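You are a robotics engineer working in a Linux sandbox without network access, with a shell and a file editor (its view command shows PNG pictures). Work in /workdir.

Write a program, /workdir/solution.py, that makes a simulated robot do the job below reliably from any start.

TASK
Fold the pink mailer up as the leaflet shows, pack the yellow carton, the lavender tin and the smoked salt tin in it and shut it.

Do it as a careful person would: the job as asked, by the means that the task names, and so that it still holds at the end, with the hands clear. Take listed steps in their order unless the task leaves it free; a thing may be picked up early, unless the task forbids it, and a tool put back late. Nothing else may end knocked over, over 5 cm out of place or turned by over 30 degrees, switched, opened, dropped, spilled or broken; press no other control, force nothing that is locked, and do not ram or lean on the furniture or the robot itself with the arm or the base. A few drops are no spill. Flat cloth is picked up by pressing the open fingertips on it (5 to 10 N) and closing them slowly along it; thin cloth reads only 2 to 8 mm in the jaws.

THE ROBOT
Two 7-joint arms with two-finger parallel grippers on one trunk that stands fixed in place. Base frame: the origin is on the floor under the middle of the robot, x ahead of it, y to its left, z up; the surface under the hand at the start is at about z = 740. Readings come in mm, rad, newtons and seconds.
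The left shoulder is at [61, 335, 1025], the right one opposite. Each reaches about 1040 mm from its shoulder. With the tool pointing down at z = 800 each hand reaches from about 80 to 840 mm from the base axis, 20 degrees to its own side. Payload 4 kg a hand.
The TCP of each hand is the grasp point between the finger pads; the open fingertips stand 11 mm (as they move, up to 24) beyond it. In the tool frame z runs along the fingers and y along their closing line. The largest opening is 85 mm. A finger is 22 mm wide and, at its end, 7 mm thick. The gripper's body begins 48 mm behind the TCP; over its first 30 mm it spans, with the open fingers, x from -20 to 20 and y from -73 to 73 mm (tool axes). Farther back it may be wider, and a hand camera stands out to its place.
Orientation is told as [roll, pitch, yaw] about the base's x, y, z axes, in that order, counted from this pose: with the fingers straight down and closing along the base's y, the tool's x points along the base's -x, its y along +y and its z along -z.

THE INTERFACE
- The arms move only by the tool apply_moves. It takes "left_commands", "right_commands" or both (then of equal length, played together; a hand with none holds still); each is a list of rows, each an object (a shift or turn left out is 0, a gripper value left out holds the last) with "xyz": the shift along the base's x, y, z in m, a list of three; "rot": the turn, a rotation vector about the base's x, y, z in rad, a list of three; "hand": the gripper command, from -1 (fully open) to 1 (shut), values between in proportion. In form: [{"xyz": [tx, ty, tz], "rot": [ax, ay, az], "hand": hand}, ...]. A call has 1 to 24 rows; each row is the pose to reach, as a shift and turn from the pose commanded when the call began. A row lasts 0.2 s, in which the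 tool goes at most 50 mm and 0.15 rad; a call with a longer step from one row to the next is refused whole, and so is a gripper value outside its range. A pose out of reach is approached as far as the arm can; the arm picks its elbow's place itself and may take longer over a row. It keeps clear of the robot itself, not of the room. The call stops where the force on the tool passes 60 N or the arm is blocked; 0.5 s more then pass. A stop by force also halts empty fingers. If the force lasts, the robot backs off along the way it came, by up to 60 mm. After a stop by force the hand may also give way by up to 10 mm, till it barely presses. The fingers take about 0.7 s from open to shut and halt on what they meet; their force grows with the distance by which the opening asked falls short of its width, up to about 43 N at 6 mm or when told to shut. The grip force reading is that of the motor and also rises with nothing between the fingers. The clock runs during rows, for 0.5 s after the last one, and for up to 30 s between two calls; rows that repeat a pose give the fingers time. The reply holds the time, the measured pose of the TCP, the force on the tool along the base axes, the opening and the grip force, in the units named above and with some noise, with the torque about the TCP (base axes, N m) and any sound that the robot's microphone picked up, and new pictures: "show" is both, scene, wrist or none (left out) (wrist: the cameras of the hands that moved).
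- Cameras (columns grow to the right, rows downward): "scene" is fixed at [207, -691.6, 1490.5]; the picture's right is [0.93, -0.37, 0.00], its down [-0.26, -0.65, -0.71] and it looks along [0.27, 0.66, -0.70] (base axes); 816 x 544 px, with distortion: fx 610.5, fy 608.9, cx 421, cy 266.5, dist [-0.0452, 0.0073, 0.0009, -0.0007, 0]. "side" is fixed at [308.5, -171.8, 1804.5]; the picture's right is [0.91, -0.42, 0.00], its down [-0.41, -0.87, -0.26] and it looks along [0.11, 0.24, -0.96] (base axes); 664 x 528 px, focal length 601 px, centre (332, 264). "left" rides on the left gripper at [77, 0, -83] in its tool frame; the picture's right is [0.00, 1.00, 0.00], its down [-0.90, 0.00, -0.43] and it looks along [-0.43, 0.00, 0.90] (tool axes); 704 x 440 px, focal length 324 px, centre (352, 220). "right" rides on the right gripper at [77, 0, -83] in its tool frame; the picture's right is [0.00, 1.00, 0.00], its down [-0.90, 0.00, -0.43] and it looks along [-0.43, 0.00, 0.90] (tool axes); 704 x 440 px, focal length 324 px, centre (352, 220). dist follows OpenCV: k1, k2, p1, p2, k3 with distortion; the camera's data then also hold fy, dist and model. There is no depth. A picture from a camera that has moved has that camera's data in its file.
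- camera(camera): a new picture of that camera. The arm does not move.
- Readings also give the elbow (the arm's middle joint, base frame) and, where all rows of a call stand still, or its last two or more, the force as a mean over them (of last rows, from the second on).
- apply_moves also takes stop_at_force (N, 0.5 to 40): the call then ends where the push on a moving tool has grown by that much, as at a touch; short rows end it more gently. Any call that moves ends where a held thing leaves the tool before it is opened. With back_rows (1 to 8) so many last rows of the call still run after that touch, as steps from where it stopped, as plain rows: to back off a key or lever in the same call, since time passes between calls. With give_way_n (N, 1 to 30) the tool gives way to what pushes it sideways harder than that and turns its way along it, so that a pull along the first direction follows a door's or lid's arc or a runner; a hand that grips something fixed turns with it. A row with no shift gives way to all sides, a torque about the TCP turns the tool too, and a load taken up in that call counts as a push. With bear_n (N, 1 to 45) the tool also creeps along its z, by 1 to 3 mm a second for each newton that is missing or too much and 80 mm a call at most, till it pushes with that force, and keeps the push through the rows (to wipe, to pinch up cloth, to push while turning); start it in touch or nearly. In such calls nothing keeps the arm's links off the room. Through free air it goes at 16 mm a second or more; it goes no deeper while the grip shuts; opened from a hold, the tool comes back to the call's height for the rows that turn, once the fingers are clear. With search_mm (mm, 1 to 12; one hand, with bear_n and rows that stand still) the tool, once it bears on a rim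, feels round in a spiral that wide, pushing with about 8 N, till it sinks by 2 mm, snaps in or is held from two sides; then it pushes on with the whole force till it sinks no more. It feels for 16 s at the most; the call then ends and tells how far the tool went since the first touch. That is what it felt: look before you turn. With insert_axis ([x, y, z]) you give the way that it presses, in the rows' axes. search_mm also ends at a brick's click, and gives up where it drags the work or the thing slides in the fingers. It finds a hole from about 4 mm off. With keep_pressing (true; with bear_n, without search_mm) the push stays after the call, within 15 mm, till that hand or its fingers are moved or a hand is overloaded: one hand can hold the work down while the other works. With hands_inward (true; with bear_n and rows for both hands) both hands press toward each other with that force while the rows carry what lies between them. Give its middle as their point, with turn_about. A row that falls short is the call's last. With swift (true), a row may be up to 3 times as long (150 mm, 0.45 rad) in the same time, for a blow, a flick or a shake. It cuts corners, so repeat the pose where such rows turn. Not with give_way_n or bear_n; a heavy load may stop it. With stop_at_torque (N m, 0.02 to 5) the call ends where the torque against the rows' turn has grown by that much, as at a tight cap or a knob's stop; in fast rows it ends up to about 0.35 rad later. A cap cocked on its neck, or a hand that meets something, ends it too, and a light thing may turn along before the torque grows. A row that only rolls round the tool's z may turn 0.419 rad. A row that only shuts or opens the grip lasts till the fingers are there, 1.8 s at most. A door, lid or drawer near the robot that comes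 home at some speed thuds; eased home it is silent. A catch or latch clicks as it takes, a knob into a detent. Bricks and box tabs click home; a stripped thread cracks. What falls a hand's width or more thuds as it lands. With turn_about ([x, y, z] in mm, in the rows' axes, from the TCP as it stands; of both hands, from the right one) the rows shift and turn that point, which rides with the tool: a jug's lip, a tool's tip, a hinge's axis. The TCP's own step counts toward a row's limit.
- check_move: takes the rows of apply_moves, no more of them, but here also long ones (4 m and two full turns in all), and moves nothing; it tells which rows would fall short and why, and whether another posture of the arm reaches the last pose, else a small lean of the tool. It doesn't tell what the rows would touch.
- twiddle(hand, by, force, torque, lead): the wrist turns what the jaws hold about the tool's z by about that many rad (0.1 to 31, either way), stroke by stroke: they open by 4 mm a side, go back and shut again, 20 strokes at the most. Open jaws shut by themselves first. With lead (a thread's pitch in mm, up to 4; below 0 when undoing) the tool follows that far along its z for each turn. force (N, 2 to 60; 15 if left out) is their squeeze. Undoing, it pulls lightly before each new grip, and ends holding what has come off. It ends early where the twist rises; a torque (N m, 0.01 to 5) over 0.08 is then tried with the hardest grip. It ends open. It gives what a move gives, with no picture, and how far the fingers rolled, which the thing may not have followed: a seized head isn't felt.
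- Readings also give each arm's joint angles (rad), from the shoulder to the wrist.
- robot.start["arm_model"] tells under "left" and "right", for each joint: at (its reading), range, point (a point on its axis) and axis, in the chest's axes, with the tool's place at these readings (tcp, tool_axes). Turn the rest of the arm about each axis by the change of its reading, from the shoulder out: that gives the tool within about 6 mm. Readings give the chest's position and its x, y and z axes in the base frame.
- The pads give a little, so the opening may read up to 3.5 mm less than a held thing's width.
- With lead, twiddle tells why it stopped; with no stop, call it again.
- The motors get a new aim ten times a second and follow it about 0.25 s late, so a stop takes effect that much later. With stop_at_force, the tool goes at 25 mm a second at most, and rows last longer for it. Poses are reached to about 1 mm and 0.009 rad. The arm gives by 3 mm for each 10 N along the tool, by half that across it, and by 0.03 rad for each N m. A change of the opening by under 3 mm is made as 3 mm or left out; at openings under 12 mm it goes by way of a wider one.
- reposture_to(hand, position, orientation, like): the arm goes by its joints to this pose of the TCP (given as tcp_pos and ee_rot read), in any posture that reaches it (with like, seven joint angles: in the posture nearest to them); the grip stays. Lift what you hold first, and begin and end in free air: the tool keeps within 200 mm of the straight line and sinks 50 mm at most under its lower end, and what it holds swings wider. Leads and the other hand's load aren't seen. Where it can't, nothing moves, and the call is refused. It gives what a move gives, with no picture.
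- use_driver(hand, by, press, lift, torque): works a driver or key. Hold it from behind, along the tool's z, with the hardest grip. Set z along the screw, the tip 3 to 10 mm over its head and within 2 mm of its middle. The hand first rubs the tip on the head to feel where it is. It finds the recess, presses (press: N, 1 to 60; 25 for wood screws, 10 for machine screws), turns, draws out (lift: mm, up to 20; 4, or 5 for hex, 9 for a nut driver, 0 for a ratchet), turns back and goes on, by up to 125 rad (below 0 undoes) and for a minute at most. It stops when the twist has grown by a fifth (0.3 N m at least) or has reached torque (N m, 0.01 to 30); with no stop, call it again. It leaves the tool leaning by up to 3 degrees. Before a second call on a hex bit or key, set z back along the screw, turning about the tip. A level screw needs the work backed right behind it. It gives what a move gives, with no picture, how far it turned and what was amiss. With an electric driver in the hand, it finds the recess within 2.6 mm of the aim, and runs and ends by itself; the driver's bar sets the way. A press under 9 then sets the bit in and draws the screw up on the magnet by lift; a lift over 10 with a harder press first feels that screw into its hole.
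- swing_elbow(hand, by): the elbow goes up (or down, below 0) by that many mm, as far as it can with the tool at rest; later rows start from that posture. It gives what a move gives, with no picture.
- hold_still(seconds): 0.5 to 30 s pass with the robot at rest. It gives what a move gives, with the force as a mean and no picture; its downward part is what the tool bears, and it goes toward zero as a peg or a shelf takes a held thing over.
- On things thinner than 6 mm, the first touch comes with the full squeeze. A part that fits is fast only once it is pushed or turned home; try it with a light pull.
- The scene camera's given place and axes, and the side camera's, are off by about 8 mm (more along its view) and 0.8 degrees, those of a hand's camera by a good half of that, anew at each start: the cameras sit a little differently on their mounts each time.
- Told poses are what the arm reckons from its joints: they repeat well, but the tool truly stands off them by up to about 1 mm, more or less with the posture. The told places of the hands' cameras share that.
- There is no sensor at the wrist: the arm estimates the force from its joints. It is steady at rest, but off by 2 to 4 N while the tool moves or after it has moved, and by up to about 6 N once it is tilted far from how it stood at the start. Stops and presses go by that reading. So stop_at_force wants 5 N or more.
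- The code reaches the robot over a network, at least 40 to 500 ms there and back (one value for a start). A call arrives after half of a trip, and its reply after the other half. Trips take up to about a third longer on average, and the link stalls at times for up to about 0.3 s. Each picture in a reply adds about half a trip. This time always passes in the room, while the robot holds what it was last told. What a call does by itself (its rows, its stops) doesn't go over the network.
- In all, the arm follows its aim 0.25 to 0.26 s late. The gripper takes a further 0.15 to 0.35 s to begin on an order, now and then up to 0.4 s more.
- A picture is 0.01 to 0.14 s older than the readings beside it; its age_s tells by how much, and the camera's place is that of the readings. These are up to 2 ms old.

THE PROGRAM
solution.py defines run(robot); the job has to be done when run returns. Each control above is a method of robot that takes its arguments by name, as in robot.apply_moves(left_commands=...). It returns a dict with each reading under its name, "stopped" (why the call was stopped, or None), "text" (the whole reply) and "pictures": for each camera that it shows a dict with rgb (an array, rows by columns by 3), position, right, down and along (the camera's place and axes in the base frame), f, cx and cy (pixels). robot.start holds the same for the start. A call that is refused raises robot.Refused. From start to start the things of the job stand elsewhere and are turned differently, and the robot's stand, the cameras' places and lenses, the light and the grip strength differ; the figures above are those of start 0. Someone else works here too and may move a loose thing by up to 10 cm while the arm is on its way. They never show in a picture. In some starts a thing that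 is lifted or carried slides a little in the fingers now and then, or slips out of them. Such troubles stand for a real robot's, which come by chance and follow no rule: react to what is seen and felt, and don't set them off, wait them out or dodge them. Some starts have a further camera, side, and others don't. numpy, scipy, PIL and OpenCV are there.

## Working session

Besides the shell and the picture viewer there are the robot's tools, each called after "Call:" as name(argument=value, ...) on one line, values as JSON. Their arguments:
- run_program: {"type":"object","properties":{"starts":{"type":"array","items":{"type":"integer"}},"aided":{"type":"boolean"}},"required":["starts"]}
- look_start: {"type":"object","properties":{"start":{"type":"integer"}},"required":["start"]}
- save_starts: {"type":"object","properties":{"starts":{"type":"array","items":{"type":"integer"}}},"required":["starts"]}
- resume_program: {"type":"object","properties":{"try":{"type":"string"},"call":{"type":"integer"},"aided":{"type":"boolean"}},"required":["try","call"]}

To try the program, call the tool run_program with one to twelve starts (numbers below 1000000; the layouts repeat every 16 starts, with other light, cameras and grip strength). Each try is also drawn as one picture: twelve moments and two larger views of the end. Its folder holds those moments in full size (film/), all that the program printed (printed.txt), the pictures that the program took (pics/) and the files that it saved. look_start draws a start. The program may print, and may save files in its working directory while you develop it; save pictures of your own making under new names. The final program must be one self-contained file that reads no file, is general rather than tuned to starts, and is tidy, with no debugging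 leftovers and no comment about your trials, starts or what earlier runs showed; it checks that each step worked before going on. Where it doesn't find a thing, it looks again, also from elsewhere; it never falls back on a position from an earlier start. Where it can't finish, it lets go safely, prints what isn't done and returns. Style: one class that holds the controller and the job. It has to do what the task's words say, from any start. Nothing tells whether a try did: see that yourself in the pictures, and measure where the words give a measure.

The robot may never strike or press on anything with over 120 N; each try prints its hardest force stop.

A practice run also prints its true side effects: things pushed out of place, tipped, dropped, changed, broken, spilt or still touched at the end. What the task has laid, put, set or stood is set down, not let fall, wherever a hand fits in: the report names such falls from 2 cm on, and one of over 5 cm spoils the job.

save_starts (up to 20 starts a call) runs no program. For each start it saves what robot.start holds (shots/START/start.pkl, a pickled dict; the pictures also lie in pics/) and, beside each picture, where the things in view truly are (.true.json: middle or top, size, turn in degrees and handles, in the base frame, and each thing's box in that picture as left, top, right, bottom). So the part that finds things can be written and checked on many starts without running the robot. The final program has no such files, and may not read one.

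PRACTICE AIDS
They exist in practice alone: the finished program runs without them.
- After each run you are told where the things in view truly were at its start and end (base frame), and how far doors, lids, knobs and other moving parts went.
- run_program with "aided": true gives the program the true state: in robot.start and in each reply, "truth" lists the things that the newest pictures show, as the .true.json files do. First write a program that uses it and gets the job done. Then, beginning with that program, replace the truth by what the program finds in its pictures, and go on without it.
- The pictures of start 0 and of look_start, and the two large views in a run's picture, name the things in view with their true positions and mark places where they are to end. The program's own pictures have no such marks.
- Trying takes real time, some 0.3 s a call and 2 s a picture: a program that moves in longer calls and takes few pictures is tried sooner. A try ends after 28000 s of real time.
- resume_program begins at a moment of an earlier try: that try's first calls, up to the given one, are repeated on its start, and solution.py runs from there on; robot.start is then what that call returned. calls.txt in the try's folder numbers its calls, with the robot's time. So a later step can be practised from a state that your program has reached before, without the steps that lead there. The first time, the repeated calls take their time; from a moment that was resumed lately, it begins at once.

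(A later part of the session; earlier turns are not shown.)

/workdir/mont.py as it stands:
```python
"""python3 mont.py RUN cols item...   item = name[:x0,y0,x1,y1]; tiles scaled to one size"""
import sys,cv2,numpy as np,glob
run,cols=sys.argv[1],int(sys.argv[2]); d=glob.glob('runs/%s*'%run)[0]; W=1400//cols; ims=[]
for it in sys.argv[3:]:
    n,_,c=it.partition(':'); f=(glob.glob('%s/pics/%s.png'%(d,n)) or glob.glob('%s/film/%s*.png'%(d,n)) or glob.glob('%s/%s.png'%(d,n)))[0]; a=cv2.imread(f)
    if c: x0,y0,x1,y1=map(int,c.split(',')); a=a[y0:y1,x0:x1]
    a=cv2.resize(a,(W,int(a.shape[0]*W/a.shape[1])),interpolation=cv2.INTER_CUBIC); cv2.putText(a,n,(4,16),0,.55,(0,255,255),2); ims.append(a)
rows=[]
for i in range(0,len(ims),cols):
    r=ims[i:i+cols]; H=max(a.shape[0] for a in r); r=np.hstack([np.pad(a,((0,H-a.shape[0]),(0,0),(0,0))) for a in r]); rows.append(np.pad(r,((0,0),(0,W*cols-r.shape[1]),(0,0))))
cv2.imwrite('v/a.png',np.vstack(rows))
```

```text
truly, parts that move: pink mailer right lid wing turns from 90 (shut) to 0 (open) degrees: 0 at the start, -0.1 to 166.4 on the way, 90 at the end; pink mailer tuck flap turns from 90 (shut) to 0 (open) degrees: -0 at the start, -0 to 124 on the way, 88.3 at the end; pink mailer back wall turns from 90 (shut) to 0 (open) degrees: -0 at the start, -0.1 to 163.7 on the way, 91.2 at the end; pink mailer left back ear turns from 90 (shut) to 0 (open) degrees: 0 at the start, -78.8 to 157.5 on the way, 89.7 at the end; pink mailer left outer wall turns from 90 (shut) to 0 (open) degrees: -0 at the start, -0 to 90.4 on the way, 89.6 at the end; pink mailer lid turns from 90 (shut) to 0 (open) degrees: -0 at the start, -2.1 to 91.3 on the way, 91.3 at the end; pink mailer right back ear turns from 90 (shut) to 0 (open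) degrees: 0 at the start, -78.8 to 168.3 on the way, 89.5 at the end; pink mailer left wall top turns from 90 (shut) to 0 (open) degrees: 0 at the start, -0.6 to 99.2 on the way, 92.8 at the end
The mailer is folded, packed and shut.

start 147: the program ran to its end; ended at 516 s after 267 calls; force stops 0; side effects: none; picture: runs/077_start147/film.png
truly, at the start (base frame, mm): pink mailer middle [416.0, 162.0, 741.0], turned -83.0 degrees; yellow carton middle [493.0, -189.0, 755.0], turned 102.0 degrees; pink mailer inside top [420.0, 163.0, 743.0], turned -83.0 degrees; lavender tin middle [336.0, -221.0, 756.0], turned 102.0 degrees; smoked salt tin middle [415.0, -205.0, 756.0], turned 102.0 degrees; pink mailer back wall middle [500.0, 173.0, 741.0], turned to -0.0 degrees (shut 90.0, open 0.0); pink mailer right back ear middle [512.0, 65.0, 741.0], turned to 0.0 degrees (shut 90.0, open 0.0); pink mailer lid middle [583.0, 183.0, 741.0], turned to -0.0 degrees (shut 90.0, open 0.0); pink mailer right lid wing middle [595.0, 84.0, 741.0], turned to 0.0 degrees (shut 90.0, open 0.0); pink mailer right outer wall middle [431.0, 44.0, 741.0], turned to -0.0 degrees (shut 90.0, open 0.0); orange prep tray middle [417.0, -205.0, 745.0], turned 102.0 degrees; pink mailer tuck flap middle [661.0, 193.0, 741.0], turned to -0.0 degrees (shut 90.0, open 0.0); pink mailer left back ear middle [485.0, 280.0, 741.0], turned to 0.0 degrees (shut 90.0, open 0.0); pink mailer left lid wing middle [571.0, 282.0, 741.0], turned to 0.0 degrees (shut 90.0, open 0.0); pink mailer right wall top middle [436.0, 10.0, 741.0], turned to 0.0 degrees (shut 90.0, open 0.0); pink mailer right inner wall middle [440.0, -23.0, 741.0], turned to 0.0 degrees (shut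 90.0, open 0.0)
truly, at the end (base frame, mm): pink mailer middle [424.0, 236.0, 741.0], turned -91.0 degrees; yellow carton middle [400.0, 238.0, 754.0], turned 89.0 degrees; pink mailer inside top [428.0, 236.0, 743.0], turned -91.0 degrees; lavender tin middle [446.0, 284.0, 755.0], turned 152.0 degrees; smoked salt tin middle [447.0, 220.0, 755.0], turned 111.0 degrees; pink mailer right wall top middle [423.0, 151.0, 803.0], turned to 90.3 degrees (shut 90.0, open 0.0); pink mailer left wall top middle [425.0, 321.0, 802.0], turned to 92.9 degrees (shut 90.0, open 0.0); pink mailer right outer wall middle [423.0, 148.0, 772.0], turned to 89.5 degrees (shut 90.0, open 0.0); pink mailer right lid wing middle [424.0, 159.0, 778.0], turned to 89.2 degrees (shut 90.0, open 0.0); pink mailer left outer wall middle [425.0, 325.0, 772.0], turned to 89.6 degrees (shut 90.0, open 0.0); pink mailer left lid wing middle [425.0, 314.0, 778.0], turned to 89.0 degrees (shut 90.0, open 0.0); pink mailer right front ear middle [392.0, 151.0, 771.0], turned to 89.5 degrees (shut 90.0, open 0.0); pink mailer right inner wall middle [423.0, 155.0, 773.0], turned to 89.1 degrees (shut 90.0, open 0.0); pink mailer left front ear middle [394.0, 322.0, 771.0], turned to 89.5 degrees (shut 90.0, open 0.0); pink mailer left inner wall middle [425.0, 318.0, 772.0], turned to 86.4 degrees (shut 90.0, open 0.0); pink mailer right back ear middle [452.0, 151.0, 770.0], turned to 89.5 degrees (shut 90.0, open 0.0)
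truly, parts that move: pink mailer back wall turns from 90 (shut) to 0 (open) degrees: -0 at the start, -0.1 to 163.6 on the way, 91.2 at the end; pink mailer right back ear turns from 90 (shut) to 0 (open) degrees: 0 at the start, -78.8 to 172 on the way, 89.5 at the end; pink mailer lid turns from 90 (shut) to 0 (open) degrees: -0 at the start, -1.9 to 91.3 on the way, 91.3 at the end; pink mailer right lid wing turns from 90 (shut) to 0 (open) degrees: 0 at the start, -0.2 to 167.6 on the way, 89.2 at the end; pink mailer right outer wall turns from 90 (shut) to 0 (open) degrees: -0 at the start, -0 to 90.5 on the way, 89.5 at the end; pink mailer tuck flap turns from 90 (shut) to 0 (open) degrees: -0 at the start, -0 to 124.6 on the way, 88.3 at the end; pink mailer left back ear turns from 90 (shut) to 0 (open) degrees: 0 at the start, -78.8 to 157.5 on the way, 89.5 at the end; pink mailer left lid wing turns from 90 (shut) to 0 (open) degrees: 0 at the start, 0 to 163.9 on the way, 89 at the end
The mailer is folded, packed and shut.

start 148: the program ran to its end; ended at 517 s after 272 calls; force stops 0; side effects: none; picture: runs/077_start148/film.png
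truly, at the start (base frame, mm): pink mailer middle [403.0, 202.0, 741.0], turned -20.0 degrees; yellow carton middle [501.0, -36.0, 755.0], turned -104.0 degrees; pink mailer inside top [404.0, 205.0, 743.0], turned -20.0 degrees; lavender tin middle [657.0, -74.0, 756.0], turned -104.0 degrees; smoked salt tin middle [579.0, -55.0, 756.0], turned -104.0 degrees; pink mailer right back ear middle [533.0, 242.0, 741.0], turned to 0.0 degrees (shut 90.0, open 0.0); pink mailer back wall middle [432.0, 281.0, 741.0], turned to -0.0 degrees (shut 90.0, open 0.0); pink mailer right outer wall middle [514.0, 160.0, 741.0], turned to -0.0 degrees (shut 90.0, open 0.0); pink mailer right lid wing middle [554.0, 325.0, 741.0], turned to 0.0 degrees (shut 90.0, open 0.0); pink mailer lid middle [461.0, 359.0, 741.0], turned to -0.0 degrees (shut 90.0, open 0.0); pink mailer right wall top middle [546.0, 149.0, 741.0], turned to 0.0 degrees (shut 90.0, open 0.0); orange prep tray middle [577.0, -55.0, 745.0], turned -104.0 degrees; pink mailer right inner wall middle [577.0, 137.0, 741.0], turned to 0.0 degrees (shut 90.0, open 0.0); pink mailer right front ear middle [476.0, 86.0, 741.0], turned to -0.0 degrees (shut 90.0, open 0.0); pink mailer left back ear middle [329.0, 317.0, 741.0], turned to 0.0 degrees (shut 90.0, open 0.0); pink mailer front wall middle [373.0, 123.0, 741.0], turned to 0.0 degrees (shut 90.0, open 0.0)
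truly, at the end (base frame, mm): pink mailer middle [425.0, 230.0, 741.0], turned -89.0 degrees; yellow carton middle [400.0, 228.0, 754.0], turned -90.0 degrees; pink mailer inside top [429.0, 230.0, 743.0], turned -89.0 degrees; lavender tin middle [445.0, 274.0, 755.0], turned -99.0 degrees; smoked salt tin middle [447.0, 210.0, 755.0], turned -103.0 degrees; pink mailer left wall top middle [424.0, 315.0, 802.0], turned to 93.2 degrees (shut 90.0, open 0.0); pink mailer right wall top middle [426.0, 145.0, 803.0], turned to 89.7 degrees (shut 90.0, open 0.0); pink mailer left outer wall middle [424.0, 319.0, 772.0], turned to 89.6 degrees (shut 90.0, open 0.0); pink mailer left lid wing middle [425.0, 308.0, 778.0], turned to 89.0 degrees (shut 90.0, open 0.0); pink mailer right outer wall middle [426.0, 142.0, 772.0], turned to 89.5 degrees (shut 90.0, open 0.0); pink mailer left front ear middle [393.0, 315.0, 771.0], turned to 89.5 degrees (shut 90.0, open 0.0); pink mailer right lid wing middle [426.0, 154.0, 778.0], turned to 92.6 degrees (shut 90.0, open 0.0); pink mailer left inner wall middle [424.0, 312.0, 772.0], turned to 86.1 degrees (shut 90.0, open 0.0); pink mailer right front ear middle [395.0, 145.0, 771.0], turned to 89.5 degrees (shut 90.0, open 0.0); pink mailer right inner wall middle [425.0, 149.0, 773.0], turned to 89.6 degrees (shut 90.0, open 0.0); pink mailer left back ear middle [453.0, 316.0, 770.0], turned to 89.5 degrees (shut 90.0, open 0.0)
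truly, parts that move: pink mailer right back ear turns from 90 (shut) to 0 (open) degrees: 0 at the start, -78.8 to 170.9 on the way, 89.5 at the end; pink mailer back wall turns from 90 (shut) to 0 (open) degrees: -0 at the start, -0.1 to 163.8 on the way, 91.2 at the end; pink mailer right outer wall turns from 90 (shut) to 0 (open) degrees: -0 at the start, -0 to 90.4 on the way, 89.5 at the end; pink mailer right lid wing turns from 90 (shut) to 0 (open) degrees: 0 at the start, -0.2 to 164.8 on the way, 92.6 at the end; pink mailer lid turns from 90 (shut) to 0 (open) degrees: -0 at the start, -2.3 to 91.3 on the way, 91.3 at the end; pink mailer right wall top turns from 90 (shut) to 0 (open) degrees: 0 at the start, -0.5 to 98.2 on the way, 89.7 at the end; pink mailer right inner wall turns from 90 (shut) to 0 (open) degrees: 0 at the start, 0 to 111.1 on the way, 89.6 at the end; pink mailer right front ear turns from 90 (shut) to 0 (open) degrees: -0 at the start, -58.8 to 155.3 on the way, 89.5 at the end
The mailer is folded, packed and shut.

start 149: the program ran to its end; ended at 536 s after 287 calls; force stops 0; side effects: none; picture: runs/077_start149/film.png
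truly, at the start (base frame, mm): pink mailer middle [449.0, 220.0, 741.0], turned -41.0 degrees; yellow carton middle [498.0, -324.0, 755.0], turned 8.0 degrees; pink mailer inside top [452.0, 223.0, 743.0], turned -41.0 degrees; lavender tin middle [477.0, -166.0, 756.0], turned 8.0 degrees; smoked salt tin middle [488.0, -245.0, 756.0], turned 8.0 degrees; pink mailer right outer wall middle [539.0, 141.0, 741.0], turned to -0.0 degrees (shut 90.0, open 0.0); pink mailer right wall top middle [564.0, 118.0, 741.0], turned to 0.0 degrees (shut 90.0, open 0.0); pink mailer right front ear middle [476.0, 85.0, 741.0], turned to -0.0 degrees (shut 90.0, open 0.0); pink mailer right inner wall middle [589.0, 96.0, 741.0], turned to 0.0 degrees (shut 90.0, open 0.0); pink mailer right back ear middle [586.0, 210.0, 741.0], turned to 0.0 degrees (shut 90.0, open 0.0); orange prep tray middle [488.0, -247.0, 745.0], turned 8.0 degrees; pink mailer front wall middle [394.0, 157.0, 741.0], turned to 0.0 degrees (shut 90.0, open 0.0); pink mailer back wall middle [505.0, 283.0, 741.0], turned to -0.0 degrees (shut 90.0, open 0.0); mailer leaflet middle [770.0, 214.0, 873.0], turned -106.0 degrees; pink mailer right lid wing middle [635.0, 280.0, 741.0], turned to 0.0 degrees (shut 90.0, open 0.0); pink mailer lid middle [560.0, 345.0, 741.0], turned to -0.0 degrees (shut 90.0, open 0.0)
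truly, at the end (base frame, mm): pink mailer middle [425.0, 230.0, 741.0], turned -90.0 degrees; yellow carton middle [498.0, -324.0, 755.0], turned 8.0 degrees; pink mailer inside top [429.0, 230.0, 743.0], turned -90.0 degrees; lavender tin middle [477.0, -166.0, 756.0], turned 8.0 degrees; smoked salt tin middle [488.0, -245.0, 756.0], turned 8.0 degrees; pink mailer left lid wing middle [480.0, 329.0, 855.0], turned to 0.7 degrees (shut 90.0, open 0.0); pink mailer right lid wing middle [480.0, 131.0, 855.0], turned to 0.2 degrees (shut 90.0, open 0.0); pink mailer tuck flap middle [480.0, 230.0, 934.0], turned to 1.0 degrees (shut 90.0, open 0.0); pink mailer left wall top middle [426.0, 315.0, 802.0], turned to 93.0 degrees (shut 90.0, open 0.0); pink mailer right wall top middle [425.0, 145.0, 802.0], turned to 91.5 degrees (shut 90.0, open 0.0); pink mailer lid middle [480.0, 230.0, 855.0], turned to 0.7 degrees (shut 90.0, open 0.0); pink mailer left outer wall middle [426.0, 319.0, 772.0], turned to 89.6 degrees (shut 90.0, open 0.0); pink mailer right outer wall middle [425.0, 142.0, 772.0], turned to 89.5 degrees (shut 90.0, open 0.0); pink mailer left inner wall middle [426.0, 311.0, 772.0], turned to 86.4 degrees (shut 90.0, open 0.0); pink mailer left front ear middle [395.0, 315.0, 771.0], turned to 89.5 degrees (shut 90.0, open 0.0); pink mailer right inner wall middle [425.0, 149.0, 772.0], turned to 87.9 degrees (shut 90.0, open 0.0)
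truly, parts that move: pink mailer right outer wall turns from 90 (shut) to 0 (open) degrees: -0 at the start, -0 to 90.5 on the way, 89.5 at the end; pink mailer right wall top turns from 90 (shut) to 0 (open) degrees: 0 at the start, -0.6 to 98.6 on the way, 91.5 at the end; pink mailer right front ear turns from 90 (shut) to 0 (open) degrees: -0 at the start, -68.1 to 158.6 on the way, 89.5 at the end; pink mailer right inner wall turns from 90 (shut) to 0 (open) degrees: 0 at the start, 0 to 111.3 on the way, 87.9 at the end; pink mailer right back ear turns from 90 (shut) to 0 (open) degrees: 0 at the start, -78.8 to 169.1 on the way, 89.5 at the end; pink mailer front wall turns from 90 (shut) to 0 (open) degrees: 0 at the start, 0 to 159.6 on the way, 90.1 at the end; pink mailer back wall turns from 90 (shut) to 0 (open) degrees: -0 at the start, -0 to 163.9 on the way, 89.3 at the end; pink mailer right lid wing turns from 90 (shut) to 0 (open) degrees: 0 at the start, 0 to 0.2 on the way, 0.2 at the end
packing the yellow carton: the yellow carton cannot be made out
packing the yellow carton: the yellow carton cannot be made out
packing the yellow carton: the yellow carton cannot be made out
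packing the yellow carton: the yellow carton cannot be made out
Not done: packing it, shutting it (packing the yellow carton did not work).

start 150: the program ran to its end; ended at 535 s after 266 calls; force stops 0; side effects: none; picture: runs/077_start150/film.png
truly, at the start (base frame, mm): pink mailer middle [464.0, 229.0, 741.0], turned -73.0 degrees; yellow carton middle [673.0, 49.0, 755.0], turned -174.0 degrees; pink mailer inside top [468.0, 231.0, 743.0], turned -73.0 degrees; lavender tin middle [690.0, -110.0, 756.0], turned -174.0 degrees; smoked salt tin middle [682.0, -30.0, 756.0], turned -174.0 degrees; pink mailer right inner wall middle [518.0, 51.0, 741.0], turned to 0.0 degrees (shut 90.0, open 0.0); orange prep tray middle [681.0, -28.0, 745.0], turned -174.0 degrees; pink mailer right wall top middle [508.0, 83.0, 741.0], turned to 0.0 degrees (shut 90.0, open 0.0); pink mailer right outer wall middle [498.0, 116.0, 741.0], turned to -0.0 degrees (shut 90.0, open 0.0); pink mailer left outer wall middle [429.0, 343.0, 741.0], turned to -0.0 degrees (shut 90.0, open 0.0); pink mailer left back ear middle [512.0, 358.0, 741.0], turned to 0.0 degrees (shut 90.0, open 0.0); pink mailer right front ear middle [416.0, 101.0, 741.0], turned to -0.0 degrees (shut 90.0, open 0.0); pink mailer left wall top middle [420.0, 376.0, 741.0], turned to 0.0 degrees (shut 90.0, open 0.0); pink mailer back wall middle [545.0, 254.0, 741.0], turned to -0.0 degrees (shut 90.0, open 0.0); pink mailer left front ear middle [353.0, 309.0, 741.0], turned to -0.0 degrees (shut 90.0, open 0.0); pink mailer front wall middle [383.0, 205.0, 741.0], turned to 0.0 degrees (shut 90.0, open 0.0)
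truly, at the end (base frame, mm): pink mailer middle [424.0, 257.0, 741.0], turned -90.0 degrees; yellow carton middle [400.0, 258.0, 754.0], turned -91.0 degrees; pink mailer inside top [428.0, 257.0, 743.0], turned -90.0 degrees; lavender tin middle [447.0, 303.0, 755.0], turned -174.0 degrees; smoked salt tin middle [447.0, 238.0, 755.0], turned -174.0 degrees; pink mailer left wall top middle [424.0, 343.0, 802.0], turned to 92.9 degrees (shut 90.0, open 0.0); pink mailer right wall top middle [423.0, 172.0, 803.0], turned to 90.4 degrees (shut 90.0, open 0.0); pink mailer left outer wall middle [424.0, 346.0, 772.0], turned to 89.6 degrees (shut 90.0, open 0.0); pink mailer right outer wall middle [423.0, 169.0, 772.0], turned to 89.5 degrees (shut 90.0, open 0.0); pink mailer left lid wing middle [425.0, 335.0, 778.0], turned to 89.0 degrees (shut 90.0, open 0.0); pink mailer right lid wing middle [424.0, 180.0, 778.0], turned to 89.5 degrees (shut 90.0, open 0.0); pink mailer left front ear middle [394.0, 343.0, 771.0], turned to 89.5 degrees (shut 90.0, open 0.0); pink mailer right front ear middle [392.0, 173.0, 771.0], turned to 89.5 degrees (shut 90.0, open 0.0); pink mailer left inner wall middle [424.0, 339.0, 772.0], turned to 86.4 degrees (shut 90.0, open 0.0); pink mailer right inner wall middle [423.0, 176.0, 772.0], turned to 88.9 degrees (shut 90.0, open 0.0); pink mailer left back ear middle [454.0, 342.0, 770.0], turned to 89.5 degrees (shut 90.0, open 0.0)
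truly, parts that move: pink mailer right inner wall turns from 90 (shut) to 0 (open) degrees: 0 at the start, 0 to 109.2 on the way, 88.9 at the end; pink mailer right wall top turns from 90 (shut) to 0 (open) degrees: 0 at the start, -0.6 to 98.6 on the way, 90.4 at the end; pink mailer right outer wall turns from 90 (shut) to 0 (open) degrees: -0 at the start, -0 to 90.5 on the way, 89.5 at the end; pink mailer left outer wall turns from 90 (shut) to 0 (open) degrees: -0 at the start, -0 to 90.4 on the way, 89.6 at the end; pink mailer left back ear turns from 90 (shut) to 0 (open) degrees: 0 at the start, -78.8 to 158.8 on the way, 89.5 at the end; pink mailer right front ear turns from 90 (shut) to 0 (open) degrees: -0 at the start, -63.4 to 158.9 on the way, 89.5 at the end; pink mailer left wall top turns from 90 (shut) to 0 (open) degrees: 0 at the start, -0.6 to 99.3 on the way, 92.9 at the end; pink mailer back wall turns from 90 (shut) to 0 (open) degrees: -0 at the start, -0.1 to 163.6 on the way, 91.2 at the end
The mailer is folded, packed and shut.

start 151: the program ran to its end; ended at 565 s after 273 calls; force stops 0; side effects: none; picture: runs/077_start151/film.png
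truly, at the start (base frame, mm): pink mailer middle [497.0, 163.0, 741.0], turned -91.0 degrees; yellow carton middle [622.0, -260.0, 755.0], turned -68.0 degrees; pink mailer inside top [501.0, 163.0, 743.0], turned -91.0 degrees; lavender tin middle [771.0, -200.0, 756.0], turned -68.0 degrees; smoked salt tin middle [697.0, -230.0, 756.0], turned -68.0 degrees; pink mailer left outer wall middle [500.0, 282.0, 741.0], turned to -0.0 degrees (shut 90.0, open 0.0); pink mailer back wall middle [582.0, 161.0, 741.0], turned to -0.0 degrees (shut 90.0, open 0.0); pink mailer front wall middle [413.0, 165.0, 741.0], turned to 0.0 degrees (shut 90.0, open 0.0); pink mailer left back ear middle [583.0, 270.0, 741.0], turned to 0.0 degrees (shut 90.0, open 0.0); pink mailer left wall top middle [501.0, 316.0, 741.0], turned to 0.0 degrees (shut 90.0, open 0.0); pink mailer left front ear middle [416.0, 274.0, 741.0], turned to -0.0 degrees (shut 90.0, open 0.0); pink mailer left inner wall middle [501.0, 349.0, 741.0], turned to 0.0 degrees (shut 90.0, open 0.0); pink mailer right outer wall middle [495.0, 44.0, 741.0], turned to -0.0 degrees (shut 90.0, open 0.0); pink mailer lid middle [665.0, 160.0, 741.0], turned to -0.0 degrees (shut 90.0, open 0.0); pink mailer left lid wing middle [667.0, 259.0, 741.0], turned to 0.0 degrees (shut 90.0, open 0.0); pink mailer right back ear middle [578.0, 53.0, 741.0], turned to 0.0 degrees (shut 90.0, open 0.0)
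truly, at the end (base frame, mm): pink mailer middle [455.0, 232.0, 741.0], turned -90.0 degrees; yellow carton middle [432.0, 233.0, 754.0], turned 89.0 degrees; pink mailer inside top [459.0, 232.0, 743.0], turned -90.0 degrees; lavender tin middle [476.0, 278.0, 755.0], turned -64.0 degrees; smoked salt tin middle [476.0, 212.0, 755.0], turned -69.0 degrees; pink mailer right wall top middle [454.0, 147.0, 803.0], turned to 90.1 degrees (shut 90.0, open 0.0); pink mailer left wall top middle [455.0, 317.0, 802.0], turned to 92.9 degrees (shut 90.0, open 0.0); pink mailer right outer wall middle [454.0, 143.0, 772.0], turned to 89.5 degrees (shut 90.0, open 0.0); pink mailer right lid wing middle [455.0, 154.0, 778.0], turned to 89.0 degrees (shut 90.0, open 0.0); pink mailer left outer wall middle [455.0, 320.0, 772.0], turned to 89.6 degrees (shut 90.0, open 0.0); pink mailer left lid wing middle [456.0, 309.0, 778.0], turned to 89.3 degrees (shut 90.0, open 0.0); pink mailer right front ear middle [424.0, 147.0, 771.0], turned to 89.5 degrees (shut 90.0, open 0.0); pink mailer right inner wall middle [454.0, 150.0, 773.0], turned to 89.3 degrees (shut 90.0, open 0.0); pink mailer left front ear middle [425.0, 317.0, 771.0], turned to 89.5 degrees (shut 90.0, open 0.0); pink mailer left inner wall middle [455.0, 313.0, 772.0], turned to 86.5 degrees (shut 90.0, open 0.0); pink mailer right back ear middle [484.0, 147.0, 770.0], turned to 89.5 degrees (shut 90.0, open 0.0)
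truly, parts that move: pink mailer left outer wall turns from 90 (shut) to 0 (open) degrees: -0 at the start, -0.1 to 90.4 on the way, 89.6 at the end; pink mailer back wall turns from 90 (shut) to 0 (open) degrees: -0 at the start, -0.1 to 163.3 on the way, 91.2 at the end; pink mailer front wall turns from 90 (shut) to 0 (open) degrees: 0 at the start, 0 to 160.4 on the way, 89.2 at the end; pink mailer left back ear turns from 90 (shut) to 0 (open) degrees: 0 at the start, -78.8 to 158.6 on the way, 89.5 at the end; pink mailer left wall top turns from 90 (shut) to 0 (open) degrees: 0 at the start, -0.6 to 99.1 on the way, 92.9 at the end; pink mailer left front ear turns from 90 (shut) to 0 (open) degrees: -0 at the start, -70.6 to 158.4 on the way, 89.5 at the end; pink mailer left inner wall turns from 90 (shut) to 0 (open) degrees: 0 at the start, 0 to 109.3 on the way, 86.5 at the end; pink mailer right outer wall turns from 90 (shut) to 0 (open) degrees: -0 at the start, -0 to 90.5 on the way, 89.5 at the end
The mailer is folded, packed and shut.

start 152: the program ran to its end; ended at 510 s after 287 calls; force stops 0; side effects: none; picture: runs/077_start152/film.png
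truly, at the start (base frame, mm): pink mailer middle [339.0, 149.0, 741.0], turned -75.0 degrees; yellow carton middle [306.0, -183.0, 755.0], turned -163.0 degrees; pink mailer inside top [343.0, 150.0, 743.0], turned -75.0 degrees; lavender tin middle [354.0, -336.0, 756.0], turned -163.0 degrees; smoked salt tin middle [330.0, -260.0, 756.0], turned -163.0 degrees; pink mailer back wall middle [421.0, 172.0, 741.0], turned to -0.0 degrees (shut 90.0, open 0.0); pink mailer right back ear middle [448.0, 66.0, 741.0], turned to 0.0 degrees (shut 90.0, open 0.0); pink mailer right lid wing middle [527.0, 97.0, 741.0], turned to 0.0 degrees (shut 90.0, open 0.0); pink mailer lid middle [500.0, 193.0, 741.0], turned to -0.0 degrees (shut 90.0, open 0.0); pink mailer right outer wall middle [370.0, 35.0, 741.0], turned to -0.0 degrees (shut 90.0, open 0.0); pink mailer right wall top middle [379.0, 2.0, 741.0], turned to 0.0 degrees (shut 90.0, open 0.0); orange prep tray middle [330.0, -258.0, 745.0], turned -163.0 degrees; pink mailer left back ear middle [391.0, 276.0, 741.0], turned to 0.0 degrees (shut 90.0, open 0.0); pink mailer tuck flap middle [577.0, 214.0, 741.0], turned to -0.0 degrees (shut 90.0, open 0.0); pink mailer right inner wall middle [388.0, -30.0, 741.0], turned to 0.0 degrees (shut 90.0, open 0.0); pink mailer left lid wing middle [475.0, 289.0, 741.0], turned to 0.0 degrees (shut 90.0, open 0.0)
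truly, at the end (base frame, mm): pink mailer middle [427.0, 228.0, 741.0], turned -92.0 degrees; yellow carton middle [402.0, 227.0, 754.0], turned -92.0 degrees; pink mailer inside top [431.0, 228.0, 743.0], turned -92.0 degrees; lavender tin middle [450.0, 271.0, 755.0], turned -84.0 degrees; smoked salt tin middle [451.0, 207.0, 755.0], turned -117.0 degrees; pink mailer left wall top middle [430.0, 313.0, 802.0], turned to 92.8 degrees (shut 90.0, open 0.0); pink mailer right wall top middle [425.0, 143.0, 802.0], turned to 90.7 degrees (shut 90.0, open 0.0); pink mailer left outer wall middle [430.0, 317.0, 772.0], turned to 89.6 degrees (shut 90.0, open 0.0); pink mailer right outer wall middle [425.0, 140.0, 772.0], turned to 89.5 degrees (shut 90.0, open 0.0); pink mailer left lid wing middle [431.0, 305.0, 778.0], turned to 89.0 degrees (shut 90.0, open 0.0); pink mailer right lid wing middle [426.0, 151.0, 778.0], turned to 89.0 degrees (shut 90.0, open 0.0); pink mailer left inner wall middle [430.0, 310.0, 772.0], turned to 86.5 degrees (shut 90.0, open 0.0); pink mailer lid middle [428.0, 228.0, 800.0], turned to 91.3 degrees (shut 90.0, open 0.0); pink mailer front wall middle [373.0, 230.0, 772.0], turned to 89.2 degrees (shut 90.0, open 0.0); pink mailer tuck flap middle [376.0, 230.0, 771.0], turned to 88.3 degrees (shut 90.0, open 0.0); pink mailer back wall middle [481.0, 227.0, 772.0], turned to 91.2 degrees (shut 90.0, open 0.0)
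truly, parts that move: pink mailer back wall turns from 90 (shut) to 0 (open) degrees: -0 at the start, -0.1 to 163.8 on the way, 91.2 at the end; pink mailer right back ear turns from 90 (shut) to 0 (open) degrees: 0 at the start, -78.8 to 165.4 on the way, 89.5 at the end; pink mailer right lid wing turns from 90 (shut) to 0 (open) degrees: 0 at the start, -0.1 to 164 on the way, 89 at the end; pink mailer lid turns from 90 (shut) to 0 (open) degrees: -0 at the start, -1.8 to 91.3 on the way, 91.3 at the end; pink mailer right outer wall turns from 90 (shut) to 0 (open) degrees: -0 at the start, -0 to 90.5 on the way, 89.5 at the end; pink mailer right wall top turns from 90 (shut) to 0 (open) degrees: 0 at the start, -0.7 to 99.1 on the way, 90.7 at the end; pink mailer left back ear turns from 90 (shut) to 0 (open) degrees: 0 at the start, -78.8 to 156.6 on the way, 89.5 at the end; pink mailer tuck flap turns from 90 (shut) to 0 (open) degrees: -0 at the start, -0 to 122.3 on the way, 88.3 at the end
packing the smoked salt tin: stopped in row 9 (right hand): the held thing left the tool; the commanded pose is now the measured one
The mailer is folded, packed and shut.

start 153: the program ran to its end; ended at 504 s after 265 calls; force stops 0; side effects: none; picture: runs/077_start153/film.png
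truly, at the start (base frame, mm): pink mailer middle [312.0, 215.0, 741.0], turned -99.0 degrees; yellow carton middle [390.0, -310.0, 755.0], turned 2.0 degrees; pink mailer inside top [316.0, 214.0, 743.0], turned -99.0 degrees; lavender tin middle [384.0, -150.0, 756.0], turned 2.0 degrees; smoked salt tin middle [387.0, -230.0, 756.0], turned 2.0 degrees; pink mailer lid middle [477.0, 190.0, 741.0], turned to -0.0 degrees (shut 90.0, open 0.0); pink mailer tuck flap middle [556.0, 178.0, 741.0], turned to -0.0 degrees (shut 90.0, open 0.0); pink mailer left lid wing middle [493.0, 288.0, 741.0], turned to 0.0 degrees (shut 90.0, open 0.0); pink mailer back wall middle [396.0, 202.0, 741.0], turned to -0.0 degrees (shut 90.0, open 0.0); pink mailer right lid wing middle [463.0, 91.0, 741.0], turned to 0.0 degrees (shut 90.0, open 0.0); pink mailer left back ear middle [410.0, 310.0, 741.0], turned to 0.0 degrees (shut 90.0, open 0.0); mailer leaflet middle [749.0, 141.0, 873.0], turned -94.0 degrees; pink mailer right back ear middle [377.0, 95.0, 741.0], turned to 0.0 degrees (shut 90.0, open 0.0); pink mailer left outer wall middle [330.0, 333.0, 741.0], turned to -0.0 degrees (shut 90.0, open 0.0); orange prep tray middle [387.0, -232.0, 745.0], turned 2.0 degrees; pink mailer left wall top middle [335.0, 366.0, 741.0], turned to 0.0 degrees (shut 90.0, open 0.0)
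truly, at the end (base frame, mm): pink mailer middle [427.0, 231.0, 741.0], turned -91.0 degrees; yellow carton middle [404.0, 231.0, 754.0], turned 89.0 degrees; pink mailer inside top [431.0, 231.0, 743.0], turned -91.0 degrees; lavender tin middle [450.0, 276.0, 755.0], turned 8.0 degrees; smoked salt tin middle [449.0, 211.0, 755.0], turned 41.0 degrees; pink mailer right wall top middle [426.0, 146.0, 803.0], turned to 90.1 degrees (shut 90.0, open 0.0); pink mailer left wall top middle [427.0, 316.0, 802.0], turned to 92.8 degrees (shut 90.0, open 0.0); pink mailer right outer wall middle [426.0, 142.0, 772.0], turned to 89.5 degrees (shut 90.0, open 0.0); pink mailer left outer wall middle [427.0, 319.0, 772.0], turned to 89.6 degrees (shut 90.0, open 0.0); pink mailer right lid wing middle [427.0, 153.0, 778.0], turned to 89.0 degrees (shut 90.0, open 0.0); pink mailer left lid wing middle [428.0, 308.0, 778.0], turned to 89.0 degrees (shut 90.0, open 0.0); pink mailer left front ear middle [397.0, 316.0, 771.0], turned to 89.5 degrees (shut 90.0, open 0.0); pink mailer right front ear middle [395.0, 146.0, 771.0], turned to 89.5 degrees (shut 90.0, open 0.0); pink mailer right inner wall middle [426.0, 149.0, 773.0], turned to 89.2 degrees (shut 90.0, open 0.0); pink mailer left inner wall middle [427.0, 312.0, 772.0], turned to 86.6 degrees (shut 90.0, open 0.0); pink mailer right back ear middle [456.0, 145.0, 770.0], turned to 89.5 degrees (shut 90.0, open 0.0)
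truly, parts that move: pink mailer lid turns from 90 (shut) to 0 (open) degrees: -0 at the start, -2.4 to 91.3 on the way, 91.3 at the end; pink mailer tuck flap turns from 90 (shut) to 0 (open) degrees: -0 at the start, -0 to 124.8 on the way, 88.3 at the end; pink mailer left lid wing turns from 90 (shut) to 0 (open) degrees: 0 at the start, 0 to 164.5 on the way, 89 at the end; pink mailer back wall turns from 90 (shut) to 0 (open) degrees: -0 at the start, -0.1 to 164.1 on the way, 91.2 at the end; pink mailer right lid wing turns from 90 (shut) to 0 (open) degrees: 0 at the start, -0.3 to 162.5 on the way, 89 at the end; pink mailer left back ear turns from 90 (shut) to 0 (open) degrees: 0 at the start, -78.8 to 156.9 on the way, 89.5 at the end; pink mailer right back ear turns from 90 (shut) to 0 (open) degrees: 0 at the start, -78.8 to 162.6 on the way, 89.5 at the end; pink mailer left outer wall turns from 90 (shut) to 0 (open) degrees: -0 at the start, -0 to 90.4 on the way, 89.6 at the end
The mailer is folded, packed and shut.

start 154: the program ran to its end; ended at 507 s after 267 calls; force stops 0; side effects: none; picture: runs/077_start154/film.png
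truly, at the start (base frame, mm): pink mailer middle [455.0, 150.0, 741.0], turned -110.0 degrees; yellow carton middle [416.0, -212.0, 755.0], turned -107.0 degrees; pink mailer inside top [459.0, 149.0, 743.0], turned -110.0 degrees; lavender tin middle [569.0, -259.0, 756.0], turned -107.0 degrees; smoked salt tin middle [493.0, -235.0, 756.0], turned -107.0 degrees; orange prep tray middle [491.0, -235.0, 745.0], turned -107.0 degrees; pink mailer left outer wall middle [496.0, 262.0, 741.0], turned to -0.0 degrees (shut 90.0, open 0.0); pink mailer left back ear middle [570.0, 223.0, 741.0], turned to 0.0 degrees (shut 90.0, open 0.0); pink mailer left wall top middle [508.0, 294.0, 741.0], turned to 0.0 degrees (shut 90.0, open 0.0); pink mailer back wall middle [534.0, 121.0, 741.0], turned to -0.0 degrees (shut 90.0, open 0.0); pink mailer left front ear middle [415.0, 281.0, 741.0], turned to -0.0 degrees (shut 90.0, open 0.0); pink mailer left inner wall middle [519.0, 325.0, 741.0], turned to 0.0 degrees (shut 90.0, open 0.0); napkin middle [676.0, -484.0, 757.0], its own corners [[654.0, -485.0, 740.0], [609.0, -557.0, 741.0], [703.0, -486.0, 741.0], [711.0, -360.0, 743.0]], 23% lying open; pink mailer front wall middle [376.0, 179.0, 741.0], turned to 0.0 degrees (shut 90.0, open 0.0); pink mailer left lid wing middle [647.0, 185.0, 741.0], turned to 0.0 degrees (shut 90.0, open 0.0); pink mailer lid middle [612.0, 92.0, 741.0], turned to -0.0 degrees (shut 90.0, open 0.0)
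truly, at the end (base frame, mm): pink mailer middle [423.0, 229.0, 741.0], turned -89.0 degrees; yellow carton middle [399.0, 227.0, 754.0], turned -89.0 degrees; pink mailer inside top [427.0, 229.0, 743.0], turned -89.0 degrees; lavender tin middle [444.0, 273.0, 755.0], turned -106.0 degrees; smoked salt tin middle [445.0, 209.0, 755.0], turned -107.0 degrees; pink mailer right wall top middle [424.0, 143.0, 803.0], turned to 89.6 degrees (shut 90.0, open 0.0); pink mailer left wall top middle [422.0, 314.0, 802.0], turned to 92.8 degrees (shut 90.0, open 0.0); pink mailer right outer wall middle [424.0, 140.0, 772.0], turned to 89.5 degrees (shut 90.0, open 0.0); pink mailer left outer wall middle [422.0, 317.0, 772.0], turned to 89.6 degrees (shut 90.0, open 0.0); pink mailer right lid wing middle [424.0, 151.0, 778.0], turned to 89.0 degrees (shut 90.0, open 0.0); pink mailer left lid wing middle [423.0, 306.0, 778.0], turned to 89.0 degrees (shut 90.0, open 0.0); pink mailer right front ear middle [393.0, 143.0, 771.0], turned to 89.5 degrees (shut 90.0, open 0.0); pink mailer left front ear middle [391.0, 313.0, 771.0], turned to 89.5 degrees (shut 90.0, open 0.0); pink mailer right inner wall middle [424.0, 147.0, 773.0], turned to 89.8 degrees (shut 90.0, open 0.0); pink mailer left inner wall middle [422.0, 310.0, 772.0], turned to 86.6 degrees (shut 90.0, open 0.0); pink mailer left back ear middle [451.0, 314.0, 770.0], turned to 89.5 degrees (shut 90.0, open 0.0)
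truly, parts that move: pink mailer left outer wall turns from 90 (shut) to 0 (open) degrees: -0 at the start, -0 to 90.4 on the way, 89.6 at the end; pink mailer left back ear turns from 90 (shut) to 0 (open) degrees: 0 at the start, -78.8 to 157.4 on the way, 89.5 at the end; pink mailer left wall top turns from 90 (shut) to 0 (open) degrees: 0 at the start, -0.6 to 99.2 on the way, 92.8 at the end; pink mailer back wall turns from 90 (shut) to 0 (open) degrees: -0 at the start, -0 to 163.7 on the way, 91.2 at the end; pink mailer left front ear turns from 90 (shut) to 0 (open) degrees: -0 at the start, -68.4 to 160.8 on the way, 89.5 at the end; pink mailer left inner wall turns from 90 (shut) to 0 (open) degrees: 0 at the start, 0 to 109.5 on the way, 86.6 at the end; pink mailer front wall turns from 90 (shut) to 0 (open) degrees: 0 at the start, 0 to 159.7 on the way, 89.2 at the end; pink mailer left lid wing turns from 90 (shut) to 0 (open) degrees: 0 at the start, 0 to 164.4 on the way, 89 at the end
The mailer is folded, packed and shut.

start 155: the program ran to its end; ended at 519 s after 266 calls; force stops 0; side effects: none; picture: runs/077_start155/film.png
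truly, at the start (base frame, mm): pink mailer middle [399.0, 277.0, 741.0], turned -89.0 degrees; yellow carton middle [667.0, -112.0, 755.0], turned 92.0 degrees; pink mailer inside top [403.0, 277.0, 743.0], turned -89.0 degrees; lavender tin middle [507.0, -118.0, 756.0], turned 92.0 degrees; smoked salt tin middle [587.0, -115.0, 756.0], turned 92.0 degrees; pink mailer back wall middle [484.0, 277.0, 741.0], turned to -0.0 degrees (shut 90.0, open 0.0); pink mailer right back ear middle [483.0, 169.0, 741.0], turned to 0.0 degrees (shut 90.0, open 0.0); pink mailer lid middle [566.0, 278.0, 741.0], turned to -0.0 degrees (shut 90.0, open 0.0); pink mailer right lid wing middle [568.0, 179.0, 741.0], turned to 0.0 degrees (shut 90.0, open 0.0); pink mailer right outer wall middle [400.0, 158.0, 741.0], turned to -0.0 degrees (shut 90.0, open 0.0); pink mailer left back ear middle [481.0, 386.0, 741.0], turned to 0.0 degrees (shut 90.0, open 0.0); orange prep tray middle [589.0, -115.0, 745.0], turned 92.0 degrees; pink mailer left lid wing middle [566.0, 377.0, 741.0], turned to 0.0 degrees (shut 90.0, open 0.0); pink mailer right wall top middle [400.0, 124.0, 741.0], turned to 0.0 degrees (shut 90.0, open 0.0); pink mailer tuck flap middle [646.0, 279.0, 741.0], turned to -0.0 degrees (shut 90.0, open 0.0); pink mailer left outer wall middle [398.0, 396.0, 741.0], turned to -0.0 degrees (shut 90.0, open 0.0)
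truly, at the end (base frame, mm): pink mailer middle [423.0, 229.0, 741.0], turned -90.0 degrees; yellow carton middle [399.0, 229.0, 754.0], turned 89.0 degrees; pink mailer inside top [427.0, 229.0, 743.0], turned -90.0 degrees; lavender tin middle [446.0, 274.0, 755.0], turned 92.0 degrees; smoked salt tin middle [447.0, 210.0, 755.0], turned 92.0 degrees; pink mailer left wall top middle [423.0, 314.0, 802.0], turned to 92.7 degrees (shut 90.0, open 0.0); pink mailer right wall top middle [423.0, 144.0, 803.0], turned to 90.2 degrees (shut 90.0, open 0.0); pink mailer left outer wall middle [423.0, 317.0, 772.0], turned to 89.6 degrees (shut 90.0, open 0.0); pink mailer right outer wall middle [423.0, 140.0, 772.0], turned to 89.5 degrees (shut 90.0, open 0.0); pink mailer left lid wing middle [424.0, 306.0, 778.0], turned to 89.0 degrees (shut 90.0, open 0.0); pink mailer right lid wing middle [424.0, 152.0, 778.0], turned to 90.8 degrees (shut 90.0, open 0.0); pink mailer left front ear middle [393.0, 314.0, 771.0], turned to 89.5 degrees (shut 90.0, open 0.0); pink mailer right front ear middle [392.0, 144.0, 771.0], turned to 89.5 degrees (shut 90.0, open 0.0); pink mailer left inner wall middle [423.0, 310.0, 772.0], turned to 86.6 degrees (shut 90.0, open 0.0); pink mailer right inner wall middle [423.0, 147.0, 773.0], turned to 89.2 degrees (shut 90.0, open 0.0); pink mailer left back ear middle [453.0, 314.0, 770.0], turned to 89.5 degrees (shut 90.0, open 0.0)
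truly, parts that move: pink mailer back wall turns from 90 (shut) to 0 (open) degrees: -0 at the start, -0.1 to 163.7 on the way, 91.2 at the end; pink mailer right back ear turns from 90 (shut) to 0 (open) degrees: 0 at the start, -78.8 to 164.1 on the way, 89.5 at the end; pink mailer lid turns from 90 (shut) to 0 (open) degrees: -0 at the start, -2.6 to 91.3 on the way, 91.3 at the end; pink mailer right lid wing turns from 90 (shut) to 0 (open) degrees: 0 at the start, -0.7 to 165.3 on the way, 90.8 at the end; pink mailer right outer wall turns from 90 (shut) to 0 (open) degrees: -0 at the start, -0 to 90.5 on the way, 89.5 at the end; pink mailer left back ear turns from 90 (shut) to 0 (open) degrees: 0 at the start, -78.8 to 156.8 on the way, 89.5 at the end; pink mailer left lid wing turns from 90 (shut) to 0 (open) degrees: 0 at the start, 0 to 163.1 on the way, 89 at the end; pink mailer right wall top turns from 90 (shut) to 0 (open) degrees: 0 at the start, -0.6 to 99.2 on the way, 90.2 at the end
The mailer is folded, packed and shut.
```

```bash
cd /workdir; ls runs/077_start149/pics | grep png | tr '\n' ' ' | cut -c 480-; echo; L=$(ls runs/077_start149/pics | grep right.png | sed 's/.png//' | awk -F_ '$1>198' | head -6); python3 mont.py 077_start149 2 $L
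```

```text
ht.png 194_right.png 196_right.png 198_right.png 200_right.png 202_right.png 204_right.png 206_right.png 209_right.png 211_right.png 213_right.png 218_left.png 219_right.png 220_right.png 223_left.png 224_right.png 225_scene.png 226_side.png 228_right.png 230_right.png 232_right.png 234_right.png 236_right.png 238_right.png 240_right.png 242_right.png 244_right.png 247_right.png 252_left.png 253_right.png 254_right.png 256_left.png 257_right.png 258_scene.png 259_side.png 261_right.png 263_right.png 265_right.png 267_right.png 269_right.png 271_right.png 273_right.png 275_right.png 277_right.png 279_right.png 285_left.png 286_right.png 287_right.png 289_left.png 290_right.png 291_scene.png 292_side.png 294_right.png 296_right.png 298_right.png 300_right.png 302_right.png 304_right.png 306_right.png 308_right.png 310_right.png 312_right.png 318_left.png 319_right.png 320_right.png 322_left.png 323_right.png 324_scene.png 325_side.png 
```

View /workdir/v/a.png

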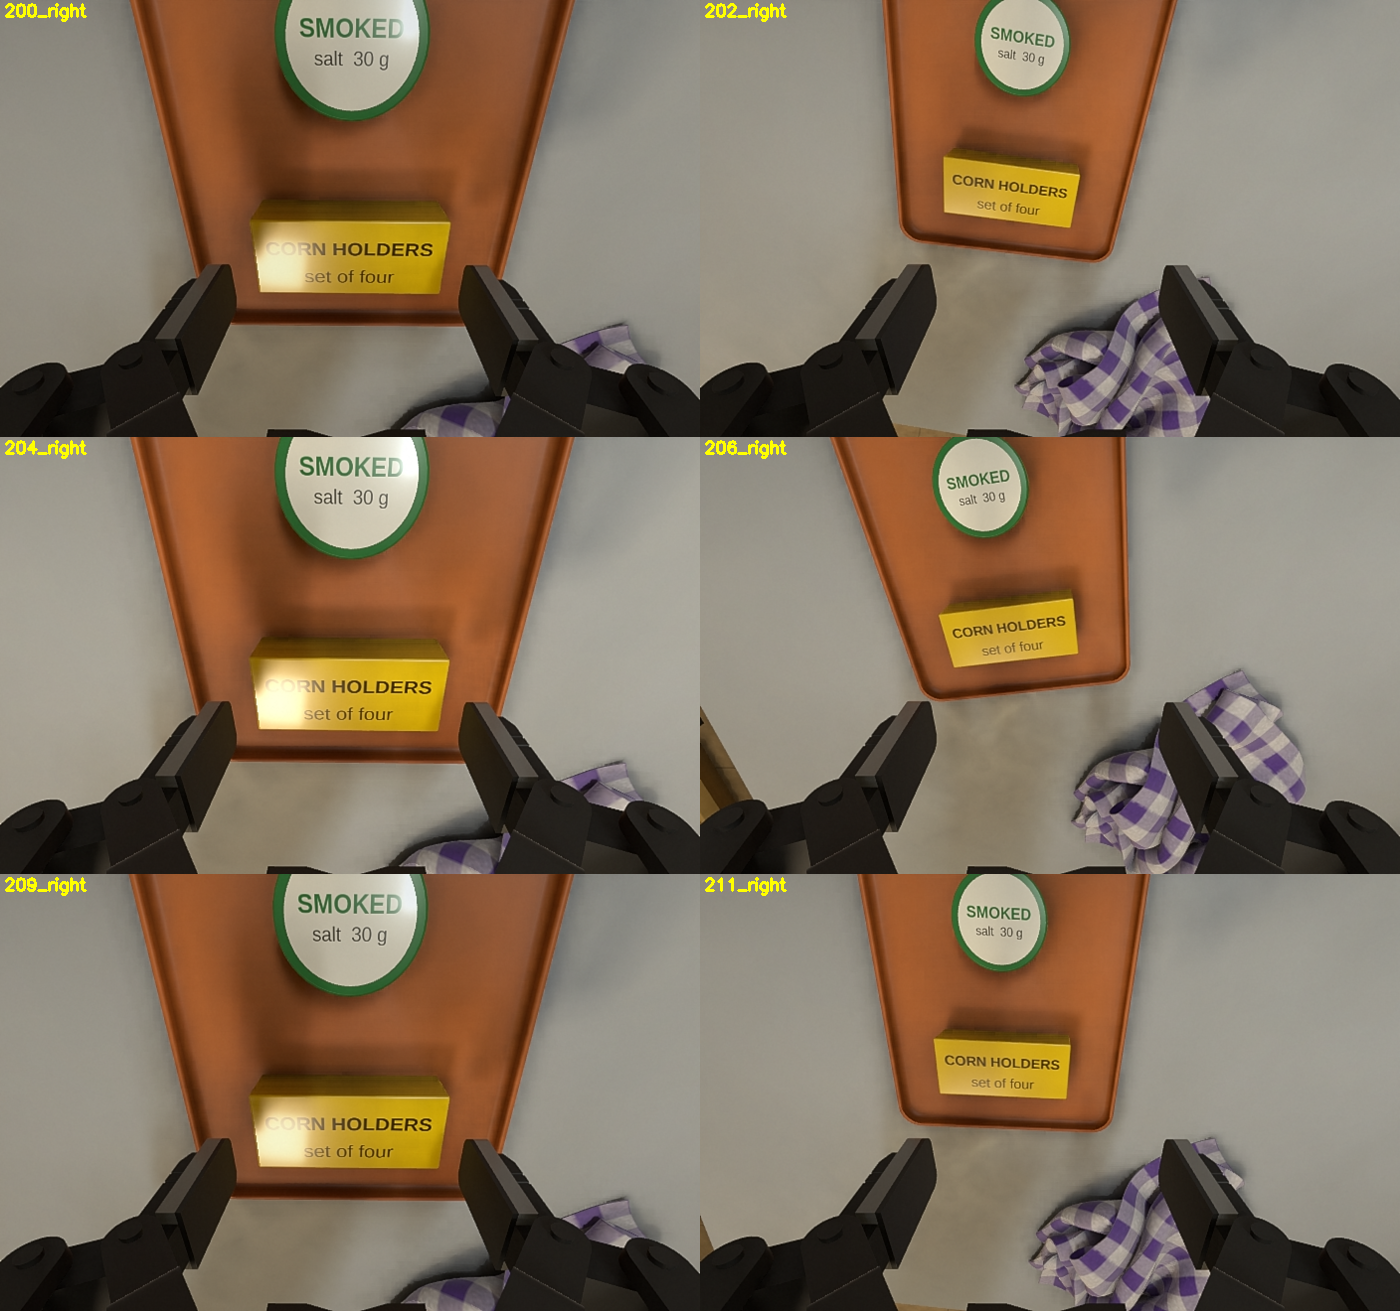

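```bash
cd /workdir; cat lk.py | head -40; cat viz.py | head -20; ls runs/*/looks.pkl | wc -l; nproc
```

```text
"""offline replay of logged looks: L=looks(run); j,views=load(run,entry)"""
import numpy as np,cv2,glob,pickle,viz,os,time
ns={}; exec(open('job.py').read(),ns); globals().update(ns)
np.set_printoptions(precision=1,suppress=True,linewidth=200)
def looks(run): return pickle.load(open('runs/%s/looks.pkl'%run,'rb'))
def load(run,e):
    j=MailerJob.__new__(MailerJob); j.model=dict(e['model']); j.reply=e['reply']; j.loose=set(e.get('loose',())); j.tray=e.get('tray'); j.locked=e.get('locked',set()); vs=[]
    fs=sorted([f for f in glob.glob('runs/%s/pics/*.png'%run) if not os.path.basename(f).startswith('000')],key=lambda f:int(os.path.basename(f).split('_')[0]))
    ts=[int(l.split()[0]) for l in open('runs/%s/calls.txt'%run) if 'camera' in l][-len(fs):]
    for c in e['cams']:
        f=[f for f,t in zip(fs,ts) if f.endswith(c+'.png') and t<=e['n']][::-1]
        p=viz.loadpic(f[0][:-4]); v=j.make_view(c,p); v['rgb']=p['rgb']; vs.append(v)
    return j,vs
def draw(j,v,model,r=3):
    im=v['rgb'][...,::-1].copy(); im[v['hidden']]=im[v['hidden']]//2+np.uint8([60,0,0]); im=cv2.resize(im,None,fx=2,fy=2,interpolation=cv2.INTER_CUBIC)
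    rows,px,n,st,sh=j.find_edges(v,model,r)
    for p,q,a,b in zip(px,n,st,sh):
        m=(p-b*q+.25)*2; cv2.circle(im,(int(round(m[0])),int(round(m[1]))),2,(0,255,0) if a>.25 and abs(b)<1.5 else (0,255,255) if a>.25 else (255,0,0),-1)
    return im
def save(ims,cols=2,name='v/a.png',W=1408):
    w=W//cols; h=int(w*ims[0].shape[0]/ims[0].shape[1]); ims=[cv2.resize(i,(w,h),interpolation=cv2.INTER_AREA) for i in ims]
    ims+=[ims[0]*0]*(-len(ims)%cols); cv2.imwrite(name,np.vstack([np.hstack(ims[i:i+cols]) for i in range(0,len(ims),cols)]))
import json,glob,pickle,numpy as np,cv2
def project(p,P):
    d=np.asarray(P,float)-np.asarray(p['position'])
    z=d@np.asarray(p['along']); x=d@np.asarray(p['right'])/z; y=d@np.asarray(p['down'])/z
    if 'dist' in p:
        k1,k2,p1,p2,k3=p['dist']; r2=x*x+y*y; s=1+k1*r2+k2*r2*r2+k3*r2**3
        x,y=x*s+2*p1*x*y+p2*(r2+2*x*x), y*s+p1*(r2+2*y*y)+2*p2*x*y
    u=p['cx']+p['f']*x; v=p['cy']+p.get('fy',p['f'])*y
    u=np.where(z>1,u,-1e4)
    return np.stack([u,v],-1)
def topview(p,x0=100,x1=1100,y0=-600,y1=800,res=2.5,z=741):
    xs=np.arange(x1,x0,-res); ys=np.arange(y1,y0,-res)
    X,Y=np.meshgrid(xs,ys,indexing='ij')
    uv=project(p,np.stack([X,Y,np.full_like(X,z)],-1)).astype(np.float32)
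    return cv2.remap(p['rgb'],uv[...,0],uv[...,1],cv2.INTER_LINEAR)
def truth(i):
    T={}
    for f in glob.glob(f'/workdir/shots/{i}/pics/*.true.json'):
        for t in json.load(open(f))['things']: T[t['name']]=t
    return T
59
2
```

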